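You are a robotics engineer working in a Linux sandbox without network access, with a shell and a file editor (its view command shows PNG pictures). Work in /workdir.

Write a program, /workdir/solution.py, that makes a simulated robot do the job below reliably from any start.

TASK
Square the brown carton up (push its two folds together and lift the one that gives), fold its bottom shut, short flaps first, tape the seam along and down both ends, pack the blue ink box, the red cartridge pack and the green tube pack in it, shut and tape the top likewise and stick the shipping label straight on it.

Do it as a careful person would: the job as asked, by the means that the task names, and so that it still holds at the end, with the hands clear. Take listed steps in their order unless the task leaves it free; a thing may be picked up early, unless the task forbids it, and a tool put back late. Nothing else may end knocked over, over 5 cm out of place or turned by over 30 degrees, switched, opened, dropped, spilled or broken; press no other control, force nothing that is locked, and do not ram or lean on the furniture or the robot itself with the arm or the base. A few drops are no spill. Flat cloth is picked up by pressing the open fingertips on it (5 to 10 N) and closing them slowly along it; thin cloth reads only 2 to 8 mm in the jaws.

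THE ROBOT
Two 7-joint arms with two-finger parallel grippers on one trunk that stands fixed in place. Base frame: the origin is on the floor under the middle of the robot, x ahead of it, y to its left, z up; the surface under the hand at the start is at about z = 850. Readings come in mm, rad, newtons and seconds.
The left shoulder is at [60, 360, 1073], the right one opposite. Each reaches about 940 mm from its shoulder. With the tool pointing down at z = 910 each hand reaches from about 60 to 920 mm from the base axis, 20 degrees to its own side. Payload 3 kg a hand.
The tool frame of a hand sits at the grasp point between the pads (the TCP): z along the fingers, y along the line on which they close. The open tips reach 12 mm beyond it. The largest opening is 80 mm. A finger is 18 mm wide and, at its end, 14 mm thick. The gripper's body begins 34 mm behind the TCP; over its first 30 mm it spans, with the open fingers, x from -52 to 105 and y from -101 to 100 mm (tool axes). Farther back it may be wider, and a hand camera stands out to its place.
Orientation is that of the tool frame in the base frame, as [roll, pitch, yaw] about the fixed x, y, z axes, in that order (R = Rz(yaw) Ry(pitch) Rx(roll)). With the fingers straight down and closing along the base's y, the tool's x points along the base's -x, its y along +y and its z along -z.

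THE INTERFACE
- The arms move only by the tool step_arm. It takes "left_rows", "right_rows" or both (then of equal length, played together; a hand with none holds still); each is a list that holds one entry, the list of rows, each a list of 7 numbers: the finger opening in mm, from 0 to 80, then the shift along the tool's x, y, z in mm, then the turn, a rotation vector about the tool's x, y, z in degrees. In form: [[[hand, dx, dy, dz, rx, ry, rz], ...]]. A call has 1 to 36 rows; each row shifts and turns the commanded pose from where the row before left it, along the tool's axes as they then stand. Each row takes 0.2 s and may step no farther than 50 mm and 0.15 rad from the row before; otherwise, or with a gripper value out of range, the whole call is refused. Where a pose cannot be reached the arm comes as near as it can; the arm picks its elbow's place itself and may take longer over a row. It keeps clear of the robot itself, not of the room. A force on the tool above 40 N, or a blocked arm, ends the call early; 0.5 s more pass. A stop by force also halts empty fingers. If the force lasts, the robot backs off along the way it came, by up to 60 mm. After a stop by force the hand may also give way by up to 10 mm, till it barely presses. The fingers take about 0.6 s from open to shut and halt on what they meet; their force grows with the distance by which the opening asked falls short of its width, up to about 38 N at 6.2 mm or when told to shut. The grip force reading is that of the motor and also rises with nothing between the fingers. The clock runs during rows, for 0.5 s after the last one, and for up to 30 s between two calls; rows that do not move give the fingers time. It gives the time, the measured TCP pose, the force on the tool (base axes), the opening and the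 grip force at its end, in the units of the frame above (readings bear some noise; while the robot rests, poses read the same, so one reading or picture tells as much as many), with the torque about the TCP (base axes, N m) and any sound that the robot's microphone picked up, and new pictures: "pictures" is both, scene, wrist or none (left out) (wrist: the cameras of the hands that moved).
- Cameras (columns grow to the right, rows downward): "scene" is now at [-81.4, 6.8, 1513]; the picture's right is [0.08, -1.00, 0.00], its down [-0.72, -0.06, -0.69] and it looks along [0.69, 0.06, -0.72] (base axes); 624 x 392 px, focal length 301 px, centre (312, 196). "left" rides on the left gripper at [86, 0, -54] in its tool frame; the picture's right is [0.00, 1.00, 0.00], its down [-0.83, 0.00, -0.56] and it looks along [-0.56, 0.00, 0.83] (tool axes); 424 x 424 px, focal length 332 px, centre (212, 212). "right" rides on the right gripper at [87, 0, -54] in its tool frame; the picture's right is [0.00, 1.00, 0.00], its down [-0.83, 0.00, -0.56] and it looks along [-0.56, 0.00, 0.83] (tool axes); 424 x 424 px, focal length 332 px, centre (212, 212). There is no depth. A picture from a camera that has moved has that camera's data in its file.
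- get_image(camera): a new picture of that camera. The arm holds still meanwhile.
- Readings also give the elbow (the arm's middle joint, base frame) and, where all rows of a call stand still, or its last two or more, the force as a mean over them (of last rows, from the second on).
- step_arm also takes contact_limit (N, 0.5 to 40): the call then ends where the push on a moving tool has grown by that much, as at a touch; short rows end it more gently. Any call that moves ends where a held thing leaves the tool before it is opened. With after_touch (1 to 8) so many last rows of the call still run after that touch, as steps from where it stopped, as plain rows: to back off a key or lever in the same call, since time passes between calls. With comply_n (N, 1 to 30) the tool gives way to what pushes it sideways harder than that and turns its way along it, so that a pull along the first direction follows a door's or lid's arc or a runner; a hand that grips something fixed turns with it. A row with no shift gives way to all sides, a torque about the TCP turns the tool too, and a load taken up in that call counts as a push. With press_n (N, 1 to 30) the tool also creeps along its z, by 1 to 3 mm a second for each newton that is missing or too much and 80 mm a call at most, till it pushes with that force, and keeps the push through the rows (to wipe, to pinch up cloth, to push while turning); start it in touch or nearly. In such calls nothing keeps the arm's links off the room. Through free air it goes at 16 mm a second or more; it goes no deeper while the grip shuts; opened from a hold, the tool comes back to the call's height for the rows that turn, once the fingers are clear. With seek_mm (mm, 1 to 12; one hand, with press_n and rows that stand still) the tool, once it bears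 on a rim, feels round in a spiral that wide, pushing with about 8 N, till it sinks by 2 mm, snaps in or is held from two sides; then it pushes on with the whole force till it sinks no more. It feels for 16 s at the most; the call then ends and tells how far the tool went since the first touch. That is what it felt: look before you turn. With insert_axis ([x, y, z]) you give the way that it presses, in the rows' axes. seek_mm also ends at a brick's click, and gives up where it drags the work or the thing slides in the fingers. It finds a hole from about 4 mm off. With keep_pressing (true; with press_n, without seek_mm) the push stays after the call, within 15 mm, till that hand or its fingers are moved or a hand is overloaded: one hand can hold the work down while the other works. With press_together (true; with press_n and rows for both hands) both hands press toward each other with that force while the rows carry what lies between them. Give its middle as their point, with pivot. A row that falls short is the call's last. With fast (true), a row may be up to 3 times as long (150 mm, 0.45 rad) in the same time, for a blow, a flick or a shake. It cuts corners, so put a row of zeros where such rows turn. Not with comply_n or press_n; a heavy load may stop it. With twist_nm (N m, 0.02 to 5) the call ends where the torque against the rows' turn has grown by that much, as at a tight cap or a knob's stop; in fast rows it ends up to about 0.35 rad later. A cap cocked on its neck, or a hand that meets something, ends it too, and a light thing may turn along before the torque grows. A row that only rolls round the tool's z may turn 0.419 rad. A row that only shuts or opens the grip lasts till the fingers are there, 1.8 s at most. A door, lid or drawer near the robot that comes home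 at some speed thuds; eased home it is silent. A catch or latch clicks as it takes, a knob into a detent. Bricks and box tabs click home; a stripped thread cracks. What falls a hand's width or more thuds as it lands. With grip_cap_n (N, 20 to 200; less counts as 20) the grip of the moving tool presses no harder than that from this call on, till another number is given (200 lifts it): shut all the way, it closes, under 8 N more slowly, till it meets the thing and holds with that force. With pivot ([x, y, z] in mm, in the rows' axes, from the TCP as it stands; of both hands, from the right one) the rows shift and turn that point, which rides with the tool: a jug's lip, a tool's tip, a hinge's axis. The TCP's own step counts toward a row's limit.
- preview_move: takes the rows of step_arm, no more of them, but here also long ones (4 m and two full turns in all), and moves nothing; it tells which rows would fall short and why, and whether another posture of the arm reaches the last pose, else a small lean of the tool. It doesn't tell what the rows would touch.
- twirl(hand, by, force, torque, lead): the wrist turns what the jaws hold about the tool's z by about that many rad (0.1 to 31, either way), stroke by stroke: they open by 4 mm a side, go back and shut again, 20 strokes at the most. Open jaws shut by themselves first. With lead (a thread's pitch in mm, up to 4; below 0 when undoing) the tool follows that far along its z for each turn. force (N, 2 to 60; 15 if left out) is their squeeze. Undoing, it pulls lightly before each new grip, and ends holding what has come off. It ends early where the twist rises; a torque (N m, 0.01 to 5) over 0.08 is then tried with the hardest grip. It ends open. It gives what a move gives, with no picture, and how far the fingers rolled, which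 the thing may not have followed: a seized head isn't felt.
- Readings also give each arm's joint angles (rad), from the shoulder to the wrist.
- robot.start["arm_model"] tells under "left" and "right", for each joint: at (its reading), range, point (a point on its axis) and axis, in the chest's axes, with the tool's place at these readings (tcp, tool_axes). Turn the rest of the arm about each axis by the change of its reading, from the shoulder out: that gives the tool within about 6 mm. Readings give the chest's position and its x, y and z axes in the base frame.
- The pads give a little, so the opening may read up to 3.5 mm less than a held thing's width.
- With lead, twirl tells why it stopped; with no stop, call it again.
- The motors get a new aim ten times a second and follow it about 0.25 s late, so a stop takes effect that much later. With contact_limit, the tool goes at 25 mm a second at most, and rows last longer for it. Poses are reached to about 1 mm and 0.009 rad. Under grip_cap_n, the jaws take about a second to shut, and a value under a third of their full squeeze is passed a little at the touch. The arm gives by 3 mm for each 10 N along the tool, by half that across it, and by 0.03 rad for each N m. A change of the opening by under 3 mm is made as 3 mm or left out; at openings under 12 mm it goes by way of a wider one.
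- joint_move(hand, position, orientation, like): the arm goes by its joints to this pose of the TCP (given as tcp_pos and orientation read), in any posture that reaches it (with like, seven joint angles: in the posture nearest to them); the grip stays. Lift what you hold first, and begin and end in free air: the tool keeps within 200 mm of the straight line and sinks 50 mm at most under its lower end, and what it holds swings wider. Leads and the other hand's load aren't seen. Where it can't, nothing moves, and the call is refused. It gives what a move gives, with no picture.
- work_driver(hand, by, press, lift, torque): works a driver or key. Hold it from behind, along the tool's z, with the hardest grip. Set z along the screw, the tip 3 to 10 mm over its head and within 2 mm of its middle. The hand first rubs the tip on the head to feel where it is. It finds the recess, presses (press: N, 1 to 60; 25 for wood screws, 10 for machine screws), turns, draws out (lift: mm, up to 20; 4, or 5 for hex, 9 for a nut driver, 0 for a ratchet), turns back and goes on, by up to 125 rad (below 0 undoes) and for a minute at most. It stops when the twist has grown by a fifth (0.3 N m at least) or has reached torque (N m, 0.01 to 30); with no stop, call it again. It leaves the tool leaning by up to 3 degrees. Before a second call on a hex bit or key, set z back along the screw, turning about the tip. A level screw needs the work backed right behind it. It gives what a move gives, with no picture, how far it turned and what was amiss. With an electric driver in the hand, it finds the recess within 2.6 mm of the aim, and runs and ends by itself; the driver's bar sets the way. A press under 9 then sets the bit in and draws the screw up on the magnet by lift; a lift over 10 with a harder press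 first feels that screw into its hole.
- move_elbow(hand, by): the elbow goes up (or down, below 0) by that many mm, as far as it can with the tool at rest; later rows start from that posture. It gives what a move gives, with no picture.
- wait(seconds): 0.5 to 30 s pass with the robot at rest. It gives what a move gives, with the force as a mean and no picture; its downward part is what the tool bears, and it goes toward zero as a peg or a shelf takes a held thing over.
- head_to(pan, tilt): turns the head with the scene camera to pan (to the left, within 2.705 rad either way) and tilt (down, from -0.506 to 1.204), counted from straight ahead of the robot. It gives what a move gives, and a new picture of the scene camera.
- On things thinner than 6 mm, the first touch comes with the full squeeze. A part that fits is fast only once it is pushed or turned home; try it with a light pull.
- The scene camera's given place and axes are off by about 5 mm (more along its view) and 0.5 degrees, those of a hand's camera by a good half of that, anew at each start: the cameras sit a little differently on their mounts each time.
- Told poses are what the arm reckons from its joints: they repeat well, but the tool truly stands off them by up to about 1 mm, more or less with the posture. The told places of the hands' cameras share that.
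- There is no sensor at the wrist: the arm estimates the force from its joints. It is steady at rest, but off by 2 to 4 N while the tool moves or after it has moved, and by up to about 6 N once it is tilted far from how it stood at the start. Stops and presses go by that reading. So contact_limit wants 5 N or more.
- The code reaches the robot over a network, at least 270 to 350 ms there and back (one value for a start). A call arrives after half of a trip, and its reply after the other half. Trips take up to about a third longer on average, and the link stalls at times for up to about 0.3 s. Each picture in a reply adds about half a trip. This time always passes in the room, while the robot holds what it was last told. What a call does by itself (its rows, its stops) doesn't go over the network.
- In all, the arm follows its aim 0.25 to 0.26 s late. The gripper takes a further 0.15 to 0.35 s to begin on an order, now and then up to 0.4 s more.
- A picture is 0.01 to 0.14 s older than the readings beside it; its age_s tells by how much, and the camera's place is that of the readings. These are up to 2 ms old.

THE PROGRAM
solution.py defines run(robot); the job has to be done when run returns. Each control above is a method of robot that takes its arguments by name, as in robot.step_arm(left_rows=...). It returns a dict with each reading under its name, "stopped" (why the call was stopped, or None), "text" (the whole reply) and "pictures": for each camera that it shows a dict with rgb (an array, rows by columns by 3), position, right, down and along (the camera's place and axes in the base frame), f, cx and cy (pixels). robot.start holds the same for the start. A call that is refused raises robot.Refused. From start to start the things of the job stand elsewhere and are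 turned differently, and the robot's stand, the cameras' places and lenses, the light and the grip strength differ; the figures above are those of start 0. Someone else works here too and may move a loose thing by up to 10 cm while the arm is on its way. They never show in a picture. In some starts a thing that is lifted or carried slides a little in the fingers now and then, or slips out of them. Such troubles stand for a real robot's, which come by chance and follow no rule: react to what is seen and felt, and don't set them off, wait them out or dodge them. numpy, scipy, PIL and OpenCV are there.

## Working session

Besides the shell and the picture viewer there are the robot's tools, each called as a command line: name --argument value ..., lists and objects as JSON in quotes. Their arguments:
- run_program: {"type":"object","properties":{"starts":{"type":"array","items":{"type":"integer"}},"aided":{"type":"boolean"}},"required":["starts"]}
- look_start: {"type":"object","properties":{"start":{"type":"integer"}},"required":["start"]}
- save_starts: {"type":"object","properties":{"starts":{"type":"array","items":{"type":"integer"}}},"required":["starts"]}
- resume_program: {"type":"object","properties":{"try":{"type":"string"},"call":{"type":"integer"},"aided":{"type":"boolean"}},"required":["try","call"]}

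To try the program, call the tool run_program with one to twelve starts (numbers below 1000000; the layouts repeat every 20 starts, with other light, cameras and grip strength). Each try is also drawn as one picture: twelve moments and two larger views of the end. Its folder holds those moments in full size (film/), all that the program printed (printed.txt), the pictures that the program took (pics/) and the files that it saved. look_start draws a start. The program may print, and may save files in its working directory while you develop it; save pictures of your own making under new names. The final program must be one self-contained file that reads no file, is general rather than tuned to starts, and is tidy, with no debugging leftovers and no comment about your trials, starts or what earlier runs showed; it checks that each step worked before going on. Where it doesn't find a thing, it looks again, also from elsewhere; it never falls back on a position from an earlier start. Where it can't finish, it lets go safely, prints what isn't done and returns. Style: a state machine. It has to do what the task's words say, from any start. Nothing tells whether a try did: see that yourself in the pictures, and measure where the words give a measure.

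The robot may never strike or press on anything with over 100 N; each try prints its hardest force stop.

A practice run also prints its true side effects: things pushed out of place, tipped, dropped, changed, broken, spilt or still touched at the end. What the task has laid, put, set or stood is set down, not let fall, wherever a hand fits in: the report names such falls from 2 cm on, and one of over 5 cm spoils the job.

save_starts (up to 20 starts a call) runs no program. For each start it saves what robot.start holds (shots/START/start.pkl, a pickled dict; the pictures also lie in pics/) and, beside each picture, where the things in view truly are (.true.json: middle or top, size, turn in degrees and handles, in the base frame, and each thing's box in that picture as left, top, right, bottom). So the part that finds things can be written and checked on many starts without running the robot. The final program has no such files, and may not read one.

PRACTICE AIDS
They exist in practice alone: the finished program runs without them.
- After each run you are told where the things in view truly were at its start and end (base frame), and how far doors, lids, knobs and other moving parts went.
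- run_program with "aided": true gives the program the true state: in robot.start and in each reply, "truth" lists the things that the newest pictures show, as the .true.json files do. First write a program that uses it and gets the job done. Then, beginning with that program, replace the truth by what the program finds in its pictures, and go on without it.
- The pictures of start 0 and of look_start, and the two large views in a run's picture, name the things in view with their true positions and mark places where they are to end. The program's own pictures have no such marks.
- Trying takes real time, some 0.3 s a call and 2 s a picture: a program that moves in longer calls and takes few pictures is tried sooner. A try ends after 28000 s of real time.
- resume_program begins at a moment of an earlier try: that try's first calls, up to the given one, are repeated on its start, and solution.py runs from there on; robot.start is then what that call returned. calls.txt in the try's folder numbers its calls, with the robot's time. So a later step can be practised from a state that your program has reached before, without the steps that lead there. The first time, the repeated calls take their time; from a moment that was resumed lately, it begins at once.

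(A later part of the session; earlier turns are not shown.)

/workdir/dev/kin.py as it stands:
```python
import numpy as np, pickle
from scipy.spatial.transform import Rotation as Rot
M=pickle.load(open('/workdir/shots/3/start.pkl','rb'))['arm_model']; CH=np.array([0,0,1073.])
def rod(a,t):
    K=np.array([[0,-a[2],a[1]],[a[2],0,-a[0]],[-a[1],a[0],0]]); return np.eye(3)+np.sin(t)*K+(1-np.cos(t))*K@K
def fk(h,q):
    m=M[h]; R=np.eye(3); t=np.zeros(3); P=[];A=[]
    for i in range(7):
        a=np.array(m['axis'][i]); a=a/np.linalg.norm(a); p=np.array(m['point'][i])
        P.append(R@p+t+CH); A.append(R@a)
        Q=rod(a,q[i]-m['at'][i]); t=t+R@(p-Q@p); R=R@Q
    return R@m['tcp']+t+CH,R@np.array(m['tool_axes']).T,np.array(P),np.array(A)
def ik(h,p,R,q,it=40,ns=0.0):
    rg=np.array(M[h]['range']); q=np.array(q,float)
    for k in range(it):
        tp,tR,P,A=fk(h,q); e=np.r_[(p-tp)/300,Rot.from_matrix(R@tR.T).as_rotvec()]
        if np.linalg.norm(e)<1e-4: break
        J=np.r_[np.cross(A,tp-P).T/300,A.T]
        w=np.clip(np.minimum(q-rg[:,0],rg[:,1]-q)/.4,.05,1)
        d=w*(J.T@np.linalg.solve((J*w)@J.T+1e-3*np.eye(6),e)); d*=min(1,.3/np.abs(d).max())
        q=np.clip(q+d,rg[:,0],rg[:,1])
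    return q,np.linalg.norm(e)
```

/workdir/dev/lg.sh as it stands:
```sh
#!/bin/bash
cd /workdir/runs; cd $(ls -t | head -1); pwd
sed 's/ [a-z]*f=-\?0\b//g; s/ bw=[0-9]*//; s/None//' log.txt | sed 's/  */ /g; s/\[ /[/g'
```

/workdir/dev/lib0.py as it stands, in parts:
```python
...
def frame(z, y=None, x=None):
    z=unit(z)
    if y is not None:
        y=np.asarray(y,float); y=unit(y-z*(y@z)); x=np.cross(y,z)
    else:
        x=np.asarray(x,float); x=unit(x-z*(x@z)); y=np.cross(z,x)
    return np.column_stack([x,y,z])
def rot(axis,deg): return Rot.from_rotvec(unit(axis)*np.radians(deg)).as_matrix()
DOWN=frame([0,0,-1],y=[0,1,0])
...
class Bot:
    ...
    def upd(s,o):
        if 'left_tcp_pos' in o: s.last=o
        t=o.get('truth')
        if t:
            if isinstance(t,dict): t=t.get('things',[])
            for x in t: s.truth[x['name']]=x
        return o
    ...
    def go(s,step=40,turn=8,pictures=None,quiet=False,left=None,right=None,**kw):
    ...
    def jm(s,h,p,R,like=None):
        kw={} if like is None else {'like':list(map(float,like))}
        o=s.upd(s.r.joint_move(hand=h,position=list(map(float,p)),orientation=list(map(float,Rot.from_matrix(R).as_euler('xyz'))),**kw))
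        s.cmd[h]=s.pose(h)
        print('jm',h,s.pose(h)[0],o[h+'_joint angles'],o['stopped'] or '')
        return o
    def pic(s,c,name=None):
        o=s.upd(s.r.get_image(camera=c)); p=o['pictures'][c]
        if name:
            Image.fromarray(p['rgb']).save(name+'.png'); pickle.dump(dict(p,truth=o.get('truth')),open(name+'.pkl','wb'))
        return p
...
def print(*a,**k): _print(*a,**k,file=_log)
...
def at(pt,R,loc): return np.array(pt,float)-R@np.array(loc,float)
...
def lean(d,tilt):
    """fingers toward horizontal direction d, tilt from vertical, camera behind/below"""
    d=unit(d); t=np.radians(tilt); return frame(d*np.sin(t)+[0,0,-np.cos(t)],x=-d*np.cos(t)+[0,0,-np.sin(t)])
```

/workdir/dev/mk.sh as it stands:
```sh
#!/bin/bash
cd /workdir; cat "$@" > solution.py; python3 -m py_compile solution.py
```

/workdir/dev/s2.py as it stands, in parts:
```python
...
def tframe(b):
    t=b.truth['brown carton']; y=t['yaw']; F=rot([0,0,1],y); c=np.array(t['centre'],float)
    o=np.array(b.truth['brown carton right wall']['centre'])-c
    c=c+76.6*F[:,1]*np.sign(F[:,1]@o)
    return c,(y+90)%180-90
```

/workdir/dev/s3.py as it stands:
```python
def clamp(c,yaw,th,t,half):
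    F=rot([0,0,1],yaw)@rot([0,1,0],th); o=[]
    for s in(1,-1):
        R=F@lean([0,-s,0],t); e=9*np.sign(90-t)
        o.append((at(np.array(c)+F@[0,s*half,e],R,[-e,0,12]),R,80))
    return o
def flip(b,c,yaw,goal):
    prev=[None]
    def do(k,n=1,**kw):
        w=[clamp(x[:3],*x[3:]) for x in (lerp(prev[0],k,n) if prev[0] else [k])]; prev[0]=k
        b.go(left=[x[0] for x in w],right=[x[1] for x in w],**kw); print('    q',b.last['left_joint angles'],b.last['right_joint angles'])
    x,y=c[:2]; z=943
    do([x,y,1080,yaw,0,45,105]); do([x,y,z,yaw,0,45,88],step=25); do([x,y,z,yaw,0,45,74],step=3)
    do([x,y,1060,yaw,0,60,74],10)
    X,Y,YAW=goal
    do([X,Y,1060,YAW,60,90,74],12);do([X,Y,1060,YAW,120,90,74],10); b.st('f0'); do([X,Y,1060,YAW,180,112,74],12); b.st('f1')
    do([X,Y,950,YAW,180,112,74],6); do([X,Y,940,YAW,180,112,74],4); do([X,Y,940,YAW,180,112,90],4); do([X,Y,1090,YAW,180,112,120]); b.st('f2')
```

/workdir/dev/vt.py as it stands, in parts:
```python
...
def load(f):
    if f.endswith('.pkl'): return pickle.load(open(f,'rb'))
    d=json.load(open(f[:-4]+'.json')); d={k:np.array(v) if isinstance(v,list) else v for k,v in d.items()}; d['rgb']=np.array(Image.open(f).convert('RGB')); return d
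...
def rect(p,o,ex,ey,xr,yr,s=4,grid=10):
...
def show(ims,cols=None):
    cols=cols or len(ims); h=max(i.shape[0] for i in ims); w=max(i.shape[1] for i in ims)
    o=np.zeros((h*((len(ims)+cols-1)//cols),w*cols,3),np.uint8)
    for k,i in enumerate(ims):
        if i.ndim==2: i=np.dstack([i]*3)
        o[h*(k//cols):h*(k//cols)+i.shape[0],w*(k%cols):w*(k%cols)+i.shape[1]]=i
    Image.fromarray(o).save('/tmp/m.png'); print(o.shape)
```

```bash
cd /workdir && dev/lg.sh | tail -42; python3 - <<'E'
import sys,glob,os; sys.path.insert(0,'dev')
from vt import *
d=sorted(glob.glob('runs/*'))[-1]+'/'
show([rect(load(d+f'h{i}.pkl'),[480,150,1080],[-1 if i<2 else 1,0,0],[0,0,1],(-130,130),(-30,260),2.2) for i in range(3)])
os.rename('/tmp/m.png','/tmp/h.png')
show([load(d+f'l{i}.pkl')['rgb'][124:,62:362] for i in range(6)]+[cv2.resize(load(d+f'sl{i}.pkl')['rgb'][140:260,290:410],(300,300),interpolation=cv2.INTER_CUBIC) for i in range(6)],6)
E
```

```text
/workdir/runs/021_start3
jm right [499.1 -300.1 1149.9] [0.059, -0.365, 0.066, 2.248, 0.028, 1.258, 0.112] 
jm left [450.1 200.2 1100. ] [0.176, -0.415, 0.194, 2.417, 0.084, 1.131, 0.318] 
t263 l [480.7 149.9 1080.7] F[-0.7 0.5 0.9] g49.8 | r [500.1 -126.4 1148.3] F[4.4 2.9 -2.1] g79.8 
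(array([480.7, 149.9, 1080.7]), array([[-1., -0., -0.],
 [-0., 1., -0.],
 [0., -0., -1.]]))
t268 l [480.4 149.5 1080.4] F[-1.1 0. -0.3] g49.8 
t272 l [480.3 149.6 1080.5] F[-0.2 -0.6 0.6] g49.8 
 TEXT left hand out of reach, approached as far as the arm can: row 15 (row 15: joint 2, 7 at its end (1 is at the shoulder); short by 3.0 mm and 0.105 rad)
t278 l [479.7 150.6 1131.2] F[0.5 -1.2 -0.8] g49.8 SHORT
jm right [469.1 -489.6 1049.8] [0.192, -0.508, -0.848, 2.915, -0.935, -0.199, -1.312] 
 TEXT right hand out of reach, approached as far as the arm can: row 3 (row 3: joint 6 at its end (1 is at the shoulder); short by 23.0 mm and 0.0 rad)
t287 r [485.8 -490.2 957.9] F[-0.1 1.4 -4. ] g39.9 SHORT
 {'name': 'shipping label', 'centre': [575.0, -490.0, 925.0], 'size': [76.0, 114.0, 0.0], 'yaw': -90.0, 'tilt': 0, 'foot_top_z': [924.0, 926.0]} [601.0, -490.0, 887.0] [1.094, -0.405, -1.548, 2.958, -0.094, -0.574, -2.089]
 TEXT right hand out of reach, approached as far as the arm can: row 2 (row 2: joint 6 at its end (1 is at the shoulder); short by 5.0 mm and 0.0 rad)
t290 r [489.1 -489.7 954.3] F[0.6 3.9 -3.1] g30.0 SHORT
 {'name': 'shipping label', 'centre': [575.0, -490.0, 925.0], 'size': [76.0, 114.0, 0.0], 'yaw': -90.0, 'tilt': 0, 'foot_top_z': [924.0, 926.0]} [601.0, -490.0, 887.0] [1.136, -0.412, -1.587, 2.946, -0.096, -0.565, -2.094]
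 TEXT right hand out of reach, approached as far as the arm can: row 2 (row 2: joint 6 at its end (1 is at the shoulder); short by 6.0 mm and 0.0 rad)
t293 r [491.5 -489.1 951.6] F[1.6 1.7 -4.9] g15.0 SHORT
 {'name': 'shipping label', 'centre': [575.0, -490.0, 925.0], 'size': [76.0, 114.0, 0.0], 'yaw': -90.0, 'tilt': 0, 'foot_top_z': [924.0, 926.0]} [601.0, -490.0, 887.0] [1.18, -0.414, -1.625, 2.939, -0.089, -0.576, -2.1]
 TEXT right hand out of reach, approached as far as the arm can: row 4 (row 4: joint 6 at its end (1 is at the shoulder); short by 5.0 mm and 0.017 rad)
t295 r [497.5 -488.2 946. ] F[1.2 3.2 -3.9] g0.0 SHORT
 {'name': 'shipping label', 'centre': [575.0, -490.0, 925.0], 'size': [76.0, 114.0, 0.0], 'yaw': -90.0, 'tilt': 0, 'foot_top_z': [924.0, 926.0]} [601.0, -490.0, 887.0] [1.26, -0.408, -1.695, 2.918, -0.089, -0.579, -2.087]
t300 r [490. -490.4 970.5] F[-0.4 1.8 -2.4] g0.0 
 {'name': 'shipping label', 'centre': [575.0, -490.0, 925.0], 'size': [76.0, 114.0, 0.0], 'yaw': -90.0, 'tilt': 0, 'foot_top_z': [924.0, 926.0]} [601.0, -490.0, 887.0] [0.953, -0.391, -1.408, 2.946, -0.133, -0.49, -2.032]
t304 r [470.3 -490.1 1060.5] F[1.3 3.3 -3.4] g0.0 
 {'name': 'shipping label', 'centre': [575.0, -490.0, 925.0], 'size': [76.0, 114.0, 0.0], 'yaw': -90.0, 'tilt': 0, 'foot_top_z': [924.0, 926.0]} [601.0, -490.0, 887.0] [0.227, -0.616, -0.663, 2.979, -0.084, -0.119, -1.984]
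(638, 1716, 3)
(600, 1800, 3)
```

View /tmp/h.png

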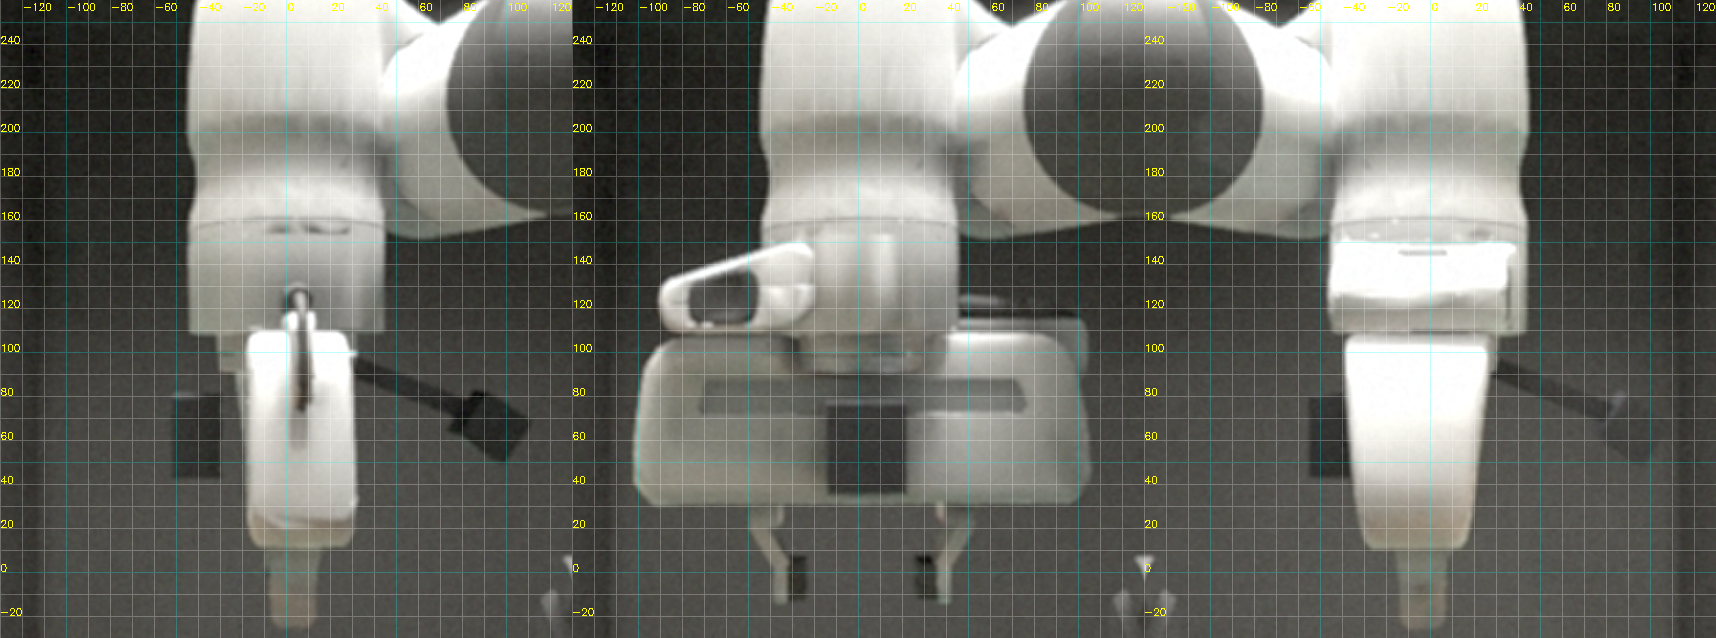

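View /tmp/m.png

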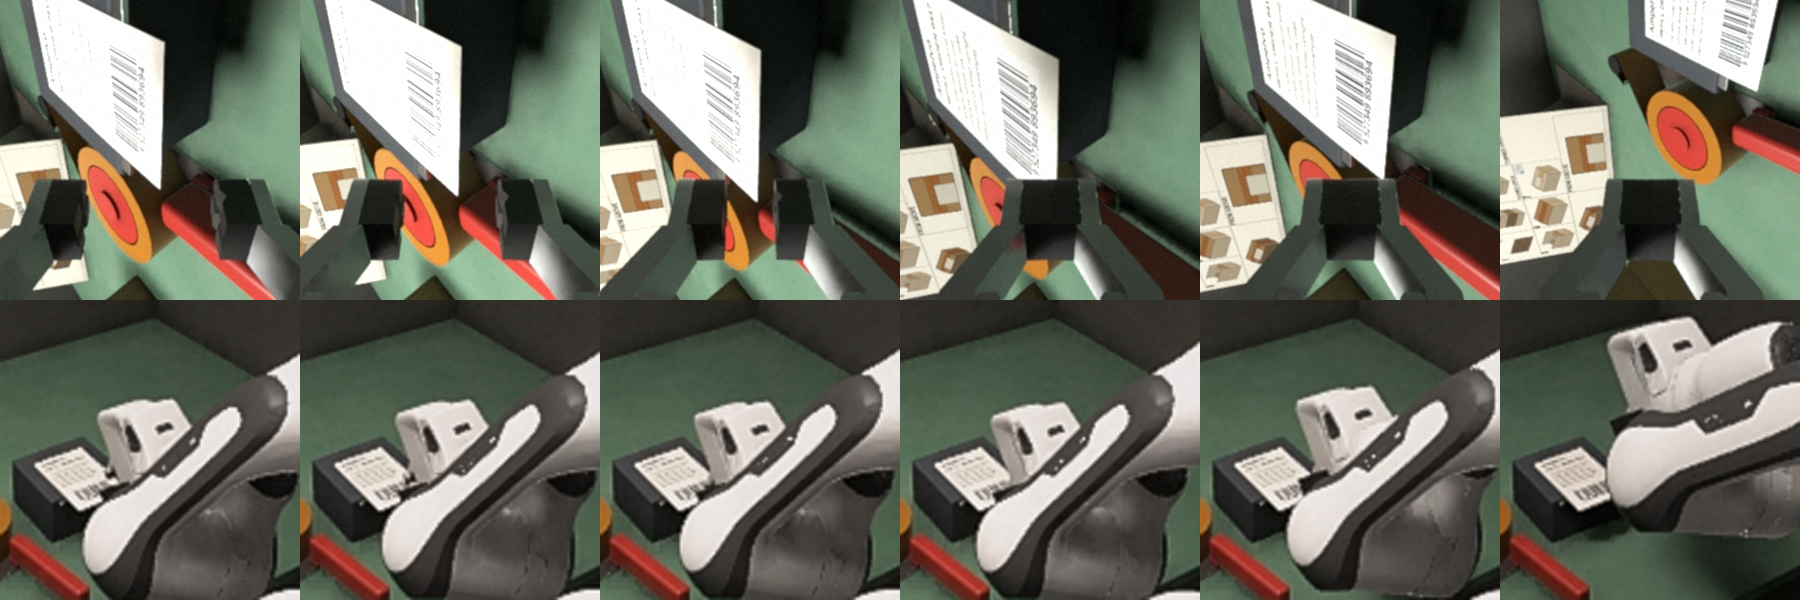

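```bash
cd /workdir
cat >> dev/kin.py <<'E'
def best(h,p,R,n=25,seed=0):
    rg=np.array(M[h]['range']); r=np.random.default_rng(seed); out=[]
    for i in range(n):
        q0=np.array([r.uniform(-1,1),r.uniform(-.8,.5),r.uniform(-1,1),2,r.uniform(-2.6,2.6),r.uniform(.3,1.8),r.uniform(-3.2,1.6)])
        q,e=ik(h,np.array(p,float),R,q0,60)
        if e<1e-3:
            P=fk(h,q)[2]; m=np.minimum(q-rg[:,0],rg[:,1]-q).min()
            if P[3][2]>1200: out.append((round(m,2),q,P[3]))
    return sorted(out,key=lambda x:-x[0])
E
cat > /tmp/k.py <<'E'
import sys,os; sys.path.insert(0,'/workdir/dev'); os.chdir('/tmp')
from kin import *
exec(open('/workdir/dev/lib0.py').read()); print=_print
np.set_printoptions(precision=2)
for p,yaw in(((430,-490,927),0),((526,-490,927),0),((510,-640,927),15),((626,-490,927),0),((912,-436,927),74)):
  for be in(38,50):
    for cam in(-1,1):
        b=np.radians(be); R=rot([0,0,1],yaw)@frame([np.cos(b),0,-np.sin(b)],x=[0,cam,0])
        o=best('right',p,R); print(p,be,cam,*(o[0] if o else ['none']))
E
python3 /tmp/k.py
```

```text
(430, -490, 927) 38 -1 0.23 [ 0.73 -1.05 -1.7   2.8  -2.54  0.31 -0.34] [ -93.08 -607.4  1221.35]
(430, -490, 927) 38 1 0.25 [ 0.74 -1.   -1.68  2.79 -2.59  0.28 -3.38] [ -83.23 -603.21 1237.26]
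(430, -490, 927) 50 -1 0.31 [ 0.78 -0.59 -1.54  2.73 -2.31  0.08 -0.18] [  -6.29 -541.04 1336.59]
(430, -490, 927) 50 1 0.3 [ 0.2  -0.23 -0.45  2.74  2.27  0.1  -0.95] [  66.19 -395.38 1397.59]
(526, -490, 927) 38 -1 0.28 [ 1.15 -0.91 -1.74  2.53 -2.58  0.32 -0.03] [  28.68 -629.5  1254.75]
(526, -490, 927) 38 1 0.41 [ 1.4   0.39 -1.61  2.62  2.38  0.59 -0.71] [ 161.24 -260.25 1367.02]
(526, -490, 927) 50 -1 0.59 [ 1.33 -0.49 -1.86  2.45 -2.27  0.05 -0.01] [  95.99 -543.72 1340.58]
(526, -490, 927) 50 1 0.56 [-0.99  0.05  0.82  2.48  2.18  0.1  -0.77] [ 149.33 -385.89 1386.06]
(510, -640, 927) 38 -1 0.47 [ 1.01 -0.94 -1.87  2.56 -0.51 -0.01 -2.47] [ -17.4  -629.98 1239.63]
(510, -640, 927) 38 1 0.61 [-0.3   0.13 -0.38  2.43  1.66  0.73 -0.78] [ 162.55 -424.21 1376.33]
(510, -640, 927) 50 -1 0.58 [ 0.99 -0.97 -1.82  2.46 -1.06  0.28 -1.91] [ -22.92 -631.61 1234.24]
(510, -640, 927) 50 1 0.63 [ 0.58  0.31 -1.23  2.41  1.54  0.78 -0.53] [ 204.75 -358.25 1365.73]
(626, -490, 927) 38 -1 0.38 [ 1.53 -0.88 -1.9   2.24 -2.49  0.29  0.  ] [ 127.45 -623.71 1253.42]
(626, -490, 927) 38 1 0.53 [ 1.08  0.67 -1.28  2.35  2.33  0.67 -0.41] [ 231.71 -208.49 1305.82]
(626, -490, 927) 50 -1 0.69 [ 1.46 -1.04 -1.8   2.29 -1.92  0.52 -0.63] [ 107.69 -649.48 1216.44]
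(626, -490, 927) 50 1 0.78 [ 0.45  0.3  -0.59  2.25  1.88  0.2  -0.29] [ 221.67 -331.75 1355.33]
(912, -436, 927) 38 -1 none
(912, -436, 927) 38 1 none
(912, -436, 927) 50 -1 none
(912, -436, 927) 50 1 none
```

```bash
cd /workdir && cat > dev/e13.py <<'E'
def run(robot):
    b=Bot(robot); still=[(None,)]*3
    def LR(be): be=np.radians(be); return frame([np.cos(be),0,-np.sin(be)],x=[0,1,0])
    R=LR(40)
    b.go(left=[([500,250,1200],)],right=[([500,-300,1200],)])
    b.jm('right',[490,-490,1030],R,like=[.4,.1,-.6,2.6,2.3,.5,-.7])
    def rep(n): b.pic('right',n); b.pic('scene','s'+n); t=b.truth['shipping label']; print('   ',t['centre'],t['yaw'],t['tilt'],t['foot_top_z'],b.truth['label feeder']['centre'],b.last['right_joint angles'])
    b.upd(robot.head_to(pan=-.55,tilt=.6))
    b.go(right=[([490,-490,935],R,40)]); rep('l0')
    b.go(right=[([518,-490,927],R,30)],step=5); rep('l1')
    b.go(right=[([524,-490,927],R,15),([526,-490,927],R,0)]+still,step=5); rep('l2')
    b.go(right=[([516,-490,935],)],step=3); rep('l3')
    b.go(right=[([490,-490,970],)],step=5); rep('l4')
    b.go(right=[([490,-490,1060],)],step=10); rep('l5')
E
dev/mk.sh dev/lib0.py dev/s3.py dev/e13.py
cat > dev/lab.py <<'E'
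import sys,glob,os; sys.path.insert(0,'/workdir/dev')
from vt import *
d=sorted(glob.glob('/workdir/runs/*'))[-1]+'/'; n=len(glob.glob(d+'l?.pkl')); x,y,w=map(int,sys.argv[1:4])
show([cv2.resize(load(d+f'l{i}.pkl')['rgb'],(300,300),interpolation=cv2.INTER_AREA) for i in range(n)]+[cv2.resize(load(d+f'sl{i}.pkl')['rgb'][y:y+w,x:x+w],(300,300),interpolation=cv2.INTER_CUBIC) for i in range(n)],n)
E
```

```text
(no output)
```

resume_program --try "020_start3" --call 118 --aided true

```text
start 3: the program ran to its end; ended at 281 s after 21 calls; force stops 0; side effects: ord label is still touched; picture: runs/022_start3/film.png
truly, at the start (base frame, mm): brown carton middle [550.0, 25.0, 852.0], turned -90.0 degrees; blue ink box middle [702.0, 375.0, 872.0], turned -84.0 degrees; brown carton inside top [503.0, 25.0, 928.0], turned -90.0 degrees; red cartridge pack middle [567.0, 374.0, 867.0], turned -171.0 degrees; green tube pack middle [716.0, 210.0, 863.0], turned -143.0 degrees; shipping label middle [575.0, -490.0, 925.0], turned -90.0 degrees; brown carton back top flap middle [641.0, -125.0, 861.0], turned to 0.0 degrees (shut 90.0, open 0.0); brown carton back wall middle [550.0, -125.0, 861.0], turned to 178.0 degrees (shut 90.0, open 0.0); red tape gun middle [569.0, -351.0, 879.0], turned 10.0 degrees; brown carton back bottom flap middle [459.0, -125.0, 861.0], turned to 0.0 degrees (shut 90.0, open 0.0); brown carton front top flap middle [641.0, 25.0, 852.0], turned to 0.0 degrees (shut 90.0, open 0.0); brown carton left top flap middle [637.0, 60.0, 858.0], turned to 0.0 degrees (shut 90.0, open 0.0); carton leaflet middle [919.0, -20.0, 983.0], turned -90.0 degrees; brown carton left wall middle [550.0, 60.0, 858.0], turned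 to 2.0 degrees (shut 90.0, open 0.0); brown carton front bottom flap middle [459.0, 25.0, 852.0], turned to 0.0 degrees (shut 90.0, open 0.0); label feeder middle [601.0, -490.0, 887.0], turned -90.0 degrees
truly, at the end (base frame, mm): brown carton middle [531.0, 56.0, 905.0], turned 0.0 degrees; blue ink box middle [702.0, 375.0, 872.0], turned -84.0 degrees; red cartridge pack middle [567.0, 374.0, 867.0], turned -171.0 degrees; green tube pack middle [716.0, 210.0, 863.0], turned -143.0 degrees; shipping label middle [529.0, -490.0, 1017.0], turned -90.0 degrees; label feeder middle [601.0, -490.0, 887.0], turned -90.0 degrees; red tape gun middle [568.0, -353.0, 879.0], turned 10.0 degrees; brown carton front top flap middle [531.0, 55.0, 996.0], turned to 1.0 degrees (shut 90.0, open 0.0); brown carton left top flap middle [419.0, -21.0, 992.0], turned to 0.0 degrees (shut 90.0, open 0.0); brown carton right top flap middle [642.0, -22.0, 992.0], turned to 1.1 degrees (shut 90.0, open 0.0); brown carton back top flap middle [530.0, -98.0, 996.0], turned to -0.2 degrees (shut 90.0, open 0.0); brown carton left wall middle [419.0, -21.0, 905.0], turned to 90.1 degrees (shut 90.0, open 0.0); brown carton back wall middle [530.0, -98.0, 905.0], turned to 89.9 degrees (shut 90.0, open 0.0); brown carton right wall middle [642.0, -22.0, 905.0], turned to 90.1 degrees (shut 90.0, open 0.0); brown carton left bottom flap middle [457.0, -21.0, 856.0], turned to 89.8 degrees (shut 90.0, open 0.0)
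truly, parts that move: brown carton back top flap turns from 90 (shut) to 0 (open) degrees: 0 at the start, -0.2 to 0 on the way, -0.2 at the end; brown carton back wall turns from 90 (shut) to 0 (open) degrees: 178 at the start, 89.9 to 178 on the way, 89.9 at the end; brown carton back bottom flap turns from 90 (shut) to 0 (open) degrees: 0 at the start, 0 to 90 on the way, 90 at the end; brown carton front top flap turns from 90 (shut) to 0 (open) degrees: 0 at the start, 0 to 1 on the way, 1 at the end; brown carton left top flap turns from 90 (shut) to 0 (open) degrees: 0 at the start, 0 to 0 on the way, 0 at the end; brown carton left wall turns from 90 (shut) to 0 (open) degrees: 2 at the start, 2 to 90.1 on the way, 90.1 at the end; brown carton front bottom flap turns from 90 (shut) to 0 (open) degrees: 0 at the start, 0 to 90.1 on the way, 90.1 at the end; brown carton right top flap turns from 90 (shut) to 0 (open) degrees: 1.1 at the start, 1.1 to 1.1 on the way, 1.1 at the end
```

```bash
cd /workdir && dev/lg.sh | tail -42; python3 dev/lab.py 280 120 140
```

```text
/workdir/runs/022_start3
t255 l [500.3 249.9 1199.3] F[0.6 -0.2 -5. ] g79.8 | r [501.4 -300.5 1199.7] F[2.6 0.7 -3.5] g79.8 
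jm right [490.7 -489.8 1029.8] [-0.049, -0.354, -0.119, 2.67, 1.976, 0.101, -0.541] 
t262 r [490.1 -490.3 935.4] F[0.6 0.8 -3.6] g39.9 
 [575.0, -490.0, 925.0] -90.0 0 [924.0, 926.0] [601.0, -490.0, 887.0] [-0.246, -0.112, -0.023, 2.648, 2.447, 0.323, -1.086]
t265 r [518. -489.4 927.4] F[-1.3 1.6 -1.7] g30.0 
 [575.0, -490.0, 925.0] -90.0 0 [924.0, 926.0] [601.0, -490.0, 887.0] [-0.239, -0.021, -0.012, 2.562, 2.484, 0.319, -1.108]
 OFF right 9.0 1.6 [-0.241, -0.03, -0.014, 2.557, 2.487, 0.333, -1.11]
t268 r [523. -490.2 935.5] F[-9. 4.7 14.4] g6.3 
 [576.0, -490.0, 930.0] -90.0 0 [925.0, 934.0] [601.0, -490.0, 887.0] [-0.241, -0.03, -0.014, 2.557, 2.487, 0.333, -1.11]
t271 r [520.5 -489.8 942.2] F[10.5 3.2 10.9] g2.4 
 [571.0, -490.0, 942.0] -90.0 29 [925.0, 960.0] [601.0, -490.0, 887.0] [-0.241, -0.058, -0.014, 2.569, 2.473, 0.328, -1.093]
t275 r [489.3 -490.3 970.3] F[1.6 2.8 -3.8] g0.3 
 [542.0, -490.0, 947.0] -90.0 22 [925.0, 969.0] [601.0, -490.0, 887.0] [-0.211, -0.208, -0.026, 2.656, 2.311, 0.243, -0.918]
t279 r [489.6 -490. 1060.2] F[0.7 3. -4.2] g0.3 
 [529.0, -490.0, 1017.0] -90.0 51 [974.0, 1059.0] [601.0, -490.0, 887.0] [0.0, -0.443, -0.14, 2.721, 1.632, 0.059, -0.194]
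(600, 1800, 3)
```

View /tmp/m.png

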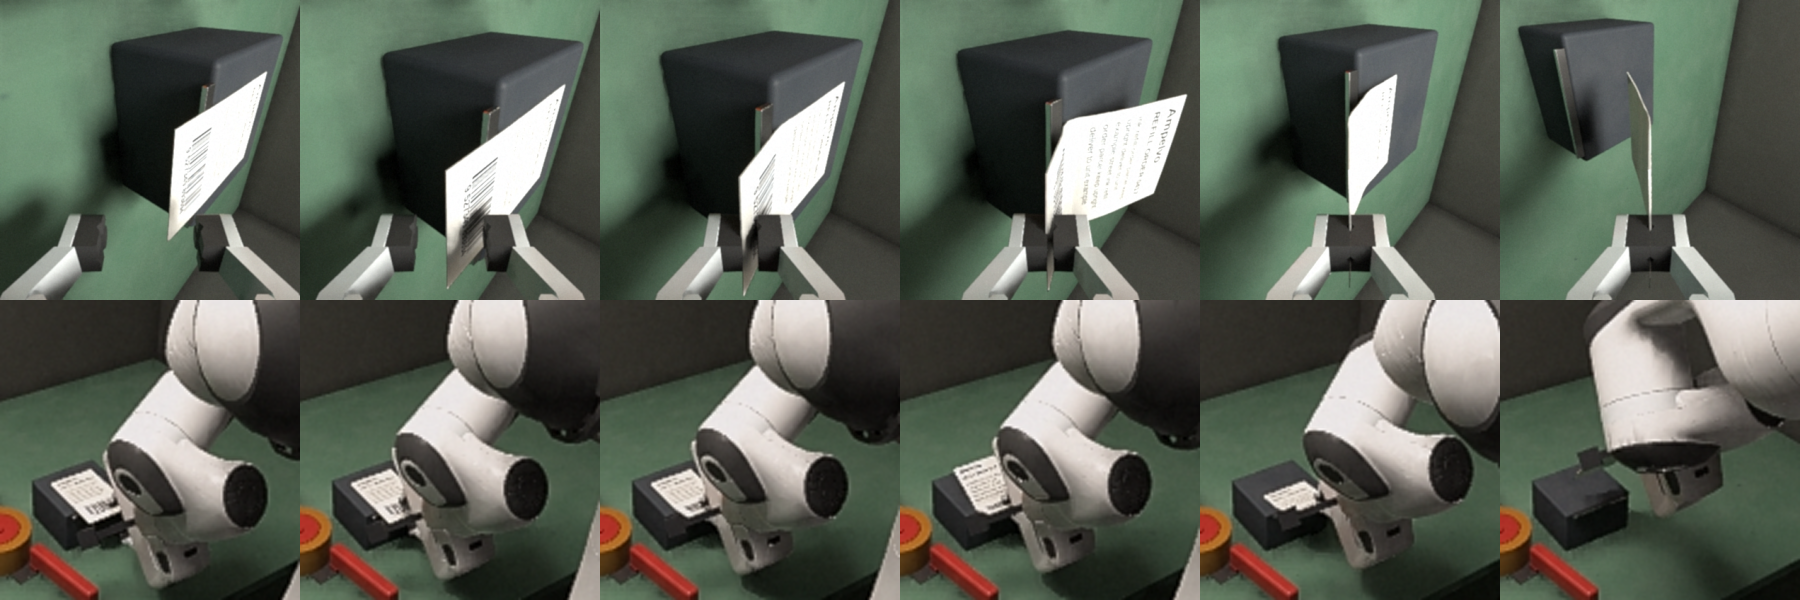

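```bash
cd /workdir
cat > dev/packchk.py <<'E'
import sys,os; sys.path.insert(0,'/workdir/dev'); os.chdir('/tmp')
from kin import *
exec(open('/workdir/dev/lib0.py').read()); print=_print
def seg(a,b,n=8): return list(np.linspace(a,b,n))
def parts(g):
    P={}
    P['fing']=[(x,s*y,b) for x in(-9,9) for s in(-1,1) for y,b in((g/2+14,-12),(g/2+27,30))]
    P['body']=[p for x in(-20,20) for s in(-1,1) for p in seg((x*.85,s*95,34),(x,s*102,42),3)+seg((x,s*102,42),(x,s*98,108))]
    P['box']=[p for y in(-17,17) for p in seg((-52,y,43),(-52,y,80))]
    P['cam']=[p for y in(-13,13) for a,c in(((72,66),(96,50)),((96,50),(107,66)),((107,66),(84,82)),((28,86),(75,68))) for p in seg((a[0],y,a[1]),(c[0],y,c[1]))]
    P['wrist']=[(44*np.cos(a),44*np.sin(a),b) for a in np.arange(0,6.28,.3) for b in range(110,250,10)]+[(x,88,b) for x in(-31,31) for b in(110,130)]
    return {k:np.array(v)*[1,1,-1] for k,v in P.items()}
SP=np.random.default_rng(0).normal(size=(300,3)); SP/=np.linalg.norm(SP,axis=1)[:,None]
def check(tcp,R,g,c=np.array([530,-20,0])):
    W={k:tcp+v@R.T for k,v in parts(g).items()}
    q,e=ik('left',tcp+c,R,[.6,.2,0,2,0,1.3,-.6]); _,_,P,A=fk('left',q)
    W['l6']=np.vstack([P[5]-c+t*A[5]+55*SP for t in(0,)])
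    o=[]
    for nm,d,h,zh in(('L',[0,1,0],75,957.6),('R',[0,-1,0],75,957.6),('far',[1,0,0],110,953.6),('near',[-1,0,0],110,953.6)):
        wall=(99,'');fl=(0,'')
        for k,w in W.items():
            u=w@d-h; z=w[:,2]-zh; t=np.abs(w@np.cross(d,[0,0,1]))<185-h
            m=t&(z<0)
            if m.any(): wall=min(wall,(-u[m].max(),k))
            m=t&(z>=0)&(np.hypot(u,z)<78)
            if m.any(): fl=max(fl,(np.degrees(np.arctan2(u[m],z[m])).max(),k))
        o.append(f"{nm} {wall[0]:3.0f}{wall[1]:5s}{fl[0]:3.0f}°{fl[1]:5s}")
    return ' | '.join(o)+f" low {W['body'][:,2].min():.0f} e{e:.2f}"
def PR(tau,rho): return rot([0,1,0],-rho)@rot([1,0,0],tau)@lean([0,-1,0],0)
if __name__=='__main__':
  for tau in(10,15,20,25):
    for rho,x,z in((25,29,905),(20,23,903),(-10,-12,892),(-10,-12,899),(-10,-12,918)):
        R=PR(tau,rho); y=-70+52*np.cos(np.radians(tau))+80*np.sin(np.radians(tau))
        print(tau,f'{rho:3d} {x:3d} {y:3.0f}',z,check(np.array([x,y,z]),R,60))
E
python3 dev/packchk.py
```

```text
10  25  29  -5 905 L  67body  75°cam   | R   6box    0°      | far  35fing   0°      | near  10body   0°      low 893 e0.00
10  20  23  -5 903 L  67body  64°cam   | R   7box    0°      | far  41fing   0°      | near  11body   0°      low 899 e0.00
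10 -10 -12  -5 892 L  -7cam   76°cam   | R   6box    0°      | far  11body   0°      | near   4body   0°      low 906 e0.00
10 -10 -12  -5 899 L  67body  56°cam   | R   7box    0°      | far  11body   0°      | near   7body   0°      low 913 e0.00
10 -10 -12  -5 918 L  67body  19°cam   | R  11box    0°      | far  14body   0°      | near  52fing   0°      low 932 e0.00
15  25  29   1 905 L  62fing  35°cam   | R   5box    6°wrist | far  35fing   0°      | near   8body   0°      low 891 e0.00
15  20  23   1 903 L  62fing  31°cam   | R   5box    4°wrist | far  41fing   0°      | near  11body   0°      low 897 e0.00
15 -10 -12   1 892 L  62fing  54°cam   | R   5box    6°wrist | far  11body   0°      | near   4body   0°      low 904 e0.00
15 -10 -12   1 899 L  62fing  27°cam   | R   6box    4°wrist | far  11body   0°      | near   4body   0°      low 911 e0.00
15 -10 -12   1 918 L  62fing  14°cam   | R  12box    0°      | far  13body   0°      | near  52fing   0°      low 930 e0.00
20  25  29   6 905 L  56fing  17°cam   | R   5box   13°wrist | far  35fing   0°      | near   8body   0°      low 889 e0.00
20  20  23   6 903 L  56fing  15°cam   | R   5box   12°wrist | far  41fing   0°      | near  11body   0°      low 895 e0.00
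20 -10 -12   6 892 L  56fing  22°cam   | R   5box   12°wrist | far  11body   0°      | near   3body   0°      low 901 e0.00
20 -10 -12   6 899 L  56fing  14°cam   | R   5box   11°wrist | far  11body   0°      | near   3body   0°      low 908 e0.00
20 -10 -12   6 918 L  56fing   9°cam   | R  10box    6°wrist | far  14body   0°      | near  46fing   0°      low 927 e0.00
25  25  29  11 905 L  51fing   8°cam   | R   5box   21°wrist | far  35fing   0°      | near   8body   0°      low 886 e0.00
25  20  23  11 903 L  51fing   7°cam   | R   5box   20°wrist | far  41fing   0°      | near   9body   0°      low 893 e0.00
25 -10 -12  11 892 L  51fing   8°cam   | R   5box   21°wrist | far  11body   0°      | near   3body   0°      low 899 e0.00
25 -10 -12  11 899 L  51fing   7°cam   | R   5box   18°wrist | far  11body   0°      | near   3body   0°      low 906 e0.00
25 -10 -12  11 918 L  51fing   5°cam   | R   9box   13°wrist | far  13body   0°      | near  46fing   0°      low 925 e0.00
```

```bash
cd /workdir && python3 - <<'E'
import sys; sys.path.insert(0,'/workdir/dev')
from packchk import *
for rho,x,z in((35,42,908),(35,38,908),(32,35,906),(32,35,960),(32,40,960),(-4,-4,888),(-4,-4,914)):
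    print(rho,x,z,check(np.array([x,13,z]),PR(23,rho),60))
E
cat > dev/s4.py <<'E'
EZ=np.array([0,0,1.]); STILL=[(None,)]*2
class Box:
    def __init__(s,c,yaw,z):
        s.c=np.array([c[0],c[1],z],float); s.yaw=yaw; s.F=rot(EZ,yaw)
    def __call__(s,p,R,loc=(0,0,0),g=None):
        R=s.F@R; return (at(s.c+s.F@np.array(p,float),R,loc),R,g)
def arc(h,z0,r,a,side=1.6):
    a=np.radians(a); return h-r*np.sin(a)+side*np.cos(a), z0+r*np.cos(a)+side*np.sin(a)
def home(b,h,p=None):
    b.jm(h,p or [450,250 if h=='left' else -300,1180],DOWN,like=[0,0,0,2,0,1.3,0])
def spread(b,B):
    def P(s,y,z): return B([0,s*y,z],lean([0,-s,0],15),[9,0,12],80)
    def do(w,**k): b.go(left=[P(1,*x) for x in w],right=[P(-1,*x) for x in w],**k)
    do([(90,130),(62,100)]); do([(62,60)],step=10); do([arc(76.6,0,60,-a,-1.6) for a in range(0,73,6)],step=7); do([(115,50),(115,130)],step=20)
def pack(b,B,name,rho,x,z):
    t=b.truth[name]; c=np.array(t['centre']); c[2]=850+t['size'][2]-2; w=t['size'][1]
    az=np.degrees(np.arctan2(c[1]-360,c[0]-60))+135; yaw=az+(t['yaw']-az+90)%180-90; u=rot(EZ,yaw)[:,0]
    R=lean(-u,-23); p=c+11*u
    b.go(left=[(p+[0,0,220],R,w+22),(p+[0,0,40],)],quiet=True); b.go(left=[(p,),(None,),(None,None,0),(None,)],step=10)
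    R=rot([0,1,0],-rho)@lean([0,-1,0],-23)
    b.go(left=[(p+[0,0,230],),B([x,13,150],R)],quiet=True); b.go(left=[B([x,13,z+15-957.6],R)],step=12,quiet=True); b.go(left=[B([x,13,z-957.6],R)]+STILL,step=4); print(b.last['left_joint angles'])
    b.go(left=[(None,None,w+8)]+STILL,quiet=True); b.go(left=[B([x,13,150],R)],step=15,quiet=True); b.st('p'+name[0],'left')
    print({k[:4]:(t['centre'],t['yaw'],t['tilt']) for k,t in b.truth.items() if k==name})
def shut(b,B,out=0):
    def H(x,z,t=0): return B([x,40,z],rot([0,1,0],-t)@lean([0,-1,0],0),[0,40,12],80)
    def N(x,z): return B([-x,-40,z],rot([0,1,0],-30)@lean([0,1,0],0),[0,-54,12],80)
    b.go(left=[H(128,120,12)],right=[N(128,130)],quiet=True)
    b.go(left=[H(128,58,12)],right=[N(128,54)],step=15,quiet=True)
    A=range(0,103,6)
    b.go(left=[H(*arc(111.6,-4,62+a/25,a*.88),12*(1-a/102)) for a in A],right=[N(*arc(111.6,-4,58,min(a*1.05,92))) for a in A],step=7); b.st('a4')
    def S(y,z): return B([45,-y,z],lean([0,1,0],55),[9,0,12],80)
    a0=-out-14
    b.go(right=[N(60,40),N(75,130),B([-30,-170,130],lean([0,1,0],30)),S(arc(76.6,0,80,a0)[0]+5,80),S(arc(76.6,0,80,a0)[0]+5,arc(76.6,0,50,a0)[1])],quiet=True)
    b.go(right=[S(*arc(76.6,0,50,a)) for a in list(range(a0,90,7))+[90]]+[S(26.6,-2)],step=7); b.st('a5')
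    def T(y,z): return B([-85,y,z],lean([1,0,0],20),[9,25,12],50)
    y0,z0=arc(76.6,0,76,a0)
    b.go(left=[H(45,120)],step=20,quiet=True); b.go(left=[T(y0,120),T(y0,z0-22)],quiet=True)
    b.go(left=[T(arc(76.6,0,76,a)[0],arc(76.6,0,76,a)[1]-24) for a in range(a0,0,7)]+[T(*arc(76.6,0,51.6,a)) for a in range(0,91,6)]+[T(25,-2)],step=7)
    b.go(right=[S(26.6,15),S(70,40),S(150,100)],step=20,quiet=True); b.st('a9','left')
E
cat > dev/e14.py <<'E'
def run(robot):
    b=Bot(robot); b.st(); B=Box(*tframe(b),957.6)
    b.go(left=[(b.cmd['left'][0]+[0,60,80],)],right=[(b.cmd['right'][0]+[0,-60,80],)]); home(b,'left'); home(b,'right')
    spread(b,B); b.go(right=[([450,-330,1150],)]); b.st('a0'); B=Box(*tframe(b),957.6)
    pack(b,B,'blue ink box',33,37,906); pack(b,B,'red cartridge pack',-4,-4,889); pack(b,B,'green tube pack',-4,-4,915)
    b.go(left=[([450,250,1150],)]); b.st('a1'); B=Box(*tframe(b),957.6)
    shut(b,B,40)
E
dev/mk.sh dev/lib0.py dev/s2.py dev/s4.py dev/e14.py
```

```text
35 42 908 L  49fing  31°cam   | R   9box   18°wrist | far  24fing   0°      | near  10body   0°      low 874 e0.00
35 38 908 L  49fing  31°cam   | R   9box   18°wrist | far  28fing   0°      | near   6body   0°      low 874 e0.00
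32 35 906 L  49fing  29°cam   | R   9box   17°wrist | far  30fing   0°      | near   5body   0°      low 877 e0.00
32 35 960 L  49fing   7°cam   | R  42body   0°      | far  99       0°      | near  30body   0°      low 931 e0.00
32 40 960 L  49fing   7°cam   | R  42body   0°      | far  99       0°      | near  35body   0°      low 931 e0.00
-4 -4 888 L  49fing  28°cam   | R   9box   15°wrist | far   9body   0°      | near   6body   0°      low 906 e0.00
-4 -4 914 L  49fing  10°cam   | R  13box    8°wrist | far   9body   0°      | near   6body   0°      low 932 e0.00
```

resume_program --try "020_start3" --call 118 --aided true

```text
start 3: the program ran to its end; ended at 387 s after 49 calls; force stops 1, the hardest at 44 N; side effects: ord carton front top is still touched; picture: runs/023_start3/film.png
truly, at the start (base frame, mm): brown carton middle [550.0, 25.0, 852.0], turned -90.0 degrees; blue ink box middle [702.0, 375.0, 872.0], turned -84.0 degrees; brown carton inside top [503.0, 25.0, 928.0], turned -90.0 degrees; red cartridge pack middle [567.0, 374.0, 867.0], turned -171.0 degrees; green tube pack middle [716.0, 210.0, 863.0], turned -143.0 degrees; shipping label middle [575.0, -490.0, 925.0], turned -90.0 degrees; brown carton back top flap middle [641.0, -125.0, 861.0], turned to 0.0 degrees (shut 90.0, open 0.0); brown carton back wall middle [550.0, -125.0, 861.0], turned to 178.0 degrees (shut 90.0, open 0.0); red tape gun middle [569.0, -351.0, 879.0], turned 10.0 degrees; brown carton back bottom flap middle [459.0, -125.0, 861.0], turned to 0.0 degrees (shut 90.0, open 0.0); brown carton front top flap middle [641.0, 25.0, 852.0], turned to 0.0 degrees (shut 90.0, open 0.0); brown carton left top flap middle [637.0,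 60.0, 858.0], turned to 0.0 degrees (shut 90.0, open 0.0); carton leaflet middle [919.0, -20.0, 983.0], turned -90.0 degrees; brown carton left wall middle [550.0, 60.0, 858.0], turned to 2.0 degrees (shut 90.0, open 0.0); brown carton front bottom flap middle [459.0, 25.0, 852.0], turned to 0.0 degrees (shut 90.0, open 0.0); label feeder middle [601.0, -490.0, 887.0], turned -90.0 degrees
truly, at the end (base frame, mm): brown carton middle [536.0, 42.0, 905.0], turned 13.0 degrees; blue ink box middle [618.0, -14.0, 879.0], turned -77.0 degrees; shipping label middle [575.0, -490.0, 925.0], turned -90.0 degrees; brown carton left top flap middle [474.0, -52.0, 977.0], turned to 53.5 degrees (shut 90.0, open 0.0); brown carton front top flap middle [537.0, 40.0, 996.0], turned to 3.5 degrees (shut 90.0, open 0.0); brown carton back top flap middle [574.0, -129.0, 989.0], turned to -34.6 degrees (shut 90.0, open 0.0); brown carton left wall middle [444.0, -58.0, 905.0], turned to 90.9 degrees (shut 90.0, open 0.0); brown carton right top flap middle [629.0, -14.0, 973.0], turned to 59.7 degrees (shut 90.0, open 0.0); brown carton back wall middle [569.0, -108.0, 905.0], turned to 89.1 degrees (shut 90.0, open 0.0); brown carton front bottom flap middle [545.0, 5.0, 852.0], turned to 90.0 degrees (shut 90.0, open 0.0); brown carton right bottom flap middle [624.0, -15.0, 855.0], turned to 89.7 degrees (shut 90.0, open 0.0); brown carton right wall middle [662.0, -8.0, 905.0], turned to 90.9 degrees (shut 90.0, open 0.0); red tape gun middle [568.0, -353.0, 879.0], turned 10.0 degrees; label feeder middle [601.0, -490.0, 887.0], turned -90.0 degrees; carton leaflet middle [919.0, -20.0, 983.0], turned -90.0 degrees
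truly, parts that move: brown carton back top flap turns from 90 (shut) to 0 (open) degrees: 0 at the start, -71.5 to 0 on the way, -34.6 at the end; brown carton back wall turns from 90 (shut) to 0 (open) degrees: 178 at the start, 89.1 to 178 on the way, 89.1 at the end; brown carton back bottom flap turns from 90 (shut) to 0 (open) degrees: 0 at the start, 0 to 90 on the way, 90 at the end; brown carton front top flap turns from 90 (shut) to 0 (open) degrees: 0 at the start, -70.8 to 14.1 on the way, 3.5 at the end; brown carton left top flap turns from 90 (shut) to 0 (open) degrees: 0 at the start, 0 to 100.8 on the way, 53.5 at the end; brown carton left wall turns from 90 (shut) to 0 (open) degrees: 2 at the start, 2 to 90.9 on the way, 90.9 at the end; brown carton front bottom flap turns from 90 (shut) to 0 (open) degrees: 0 at the start, 0 to 90.1 on the way, 90 at the end; brown carton right top flap turns from 90 (shut) to 0 (open) degrees: 1.1 at the start, 1 to 90.9 on the way, 59.7 at the end
```

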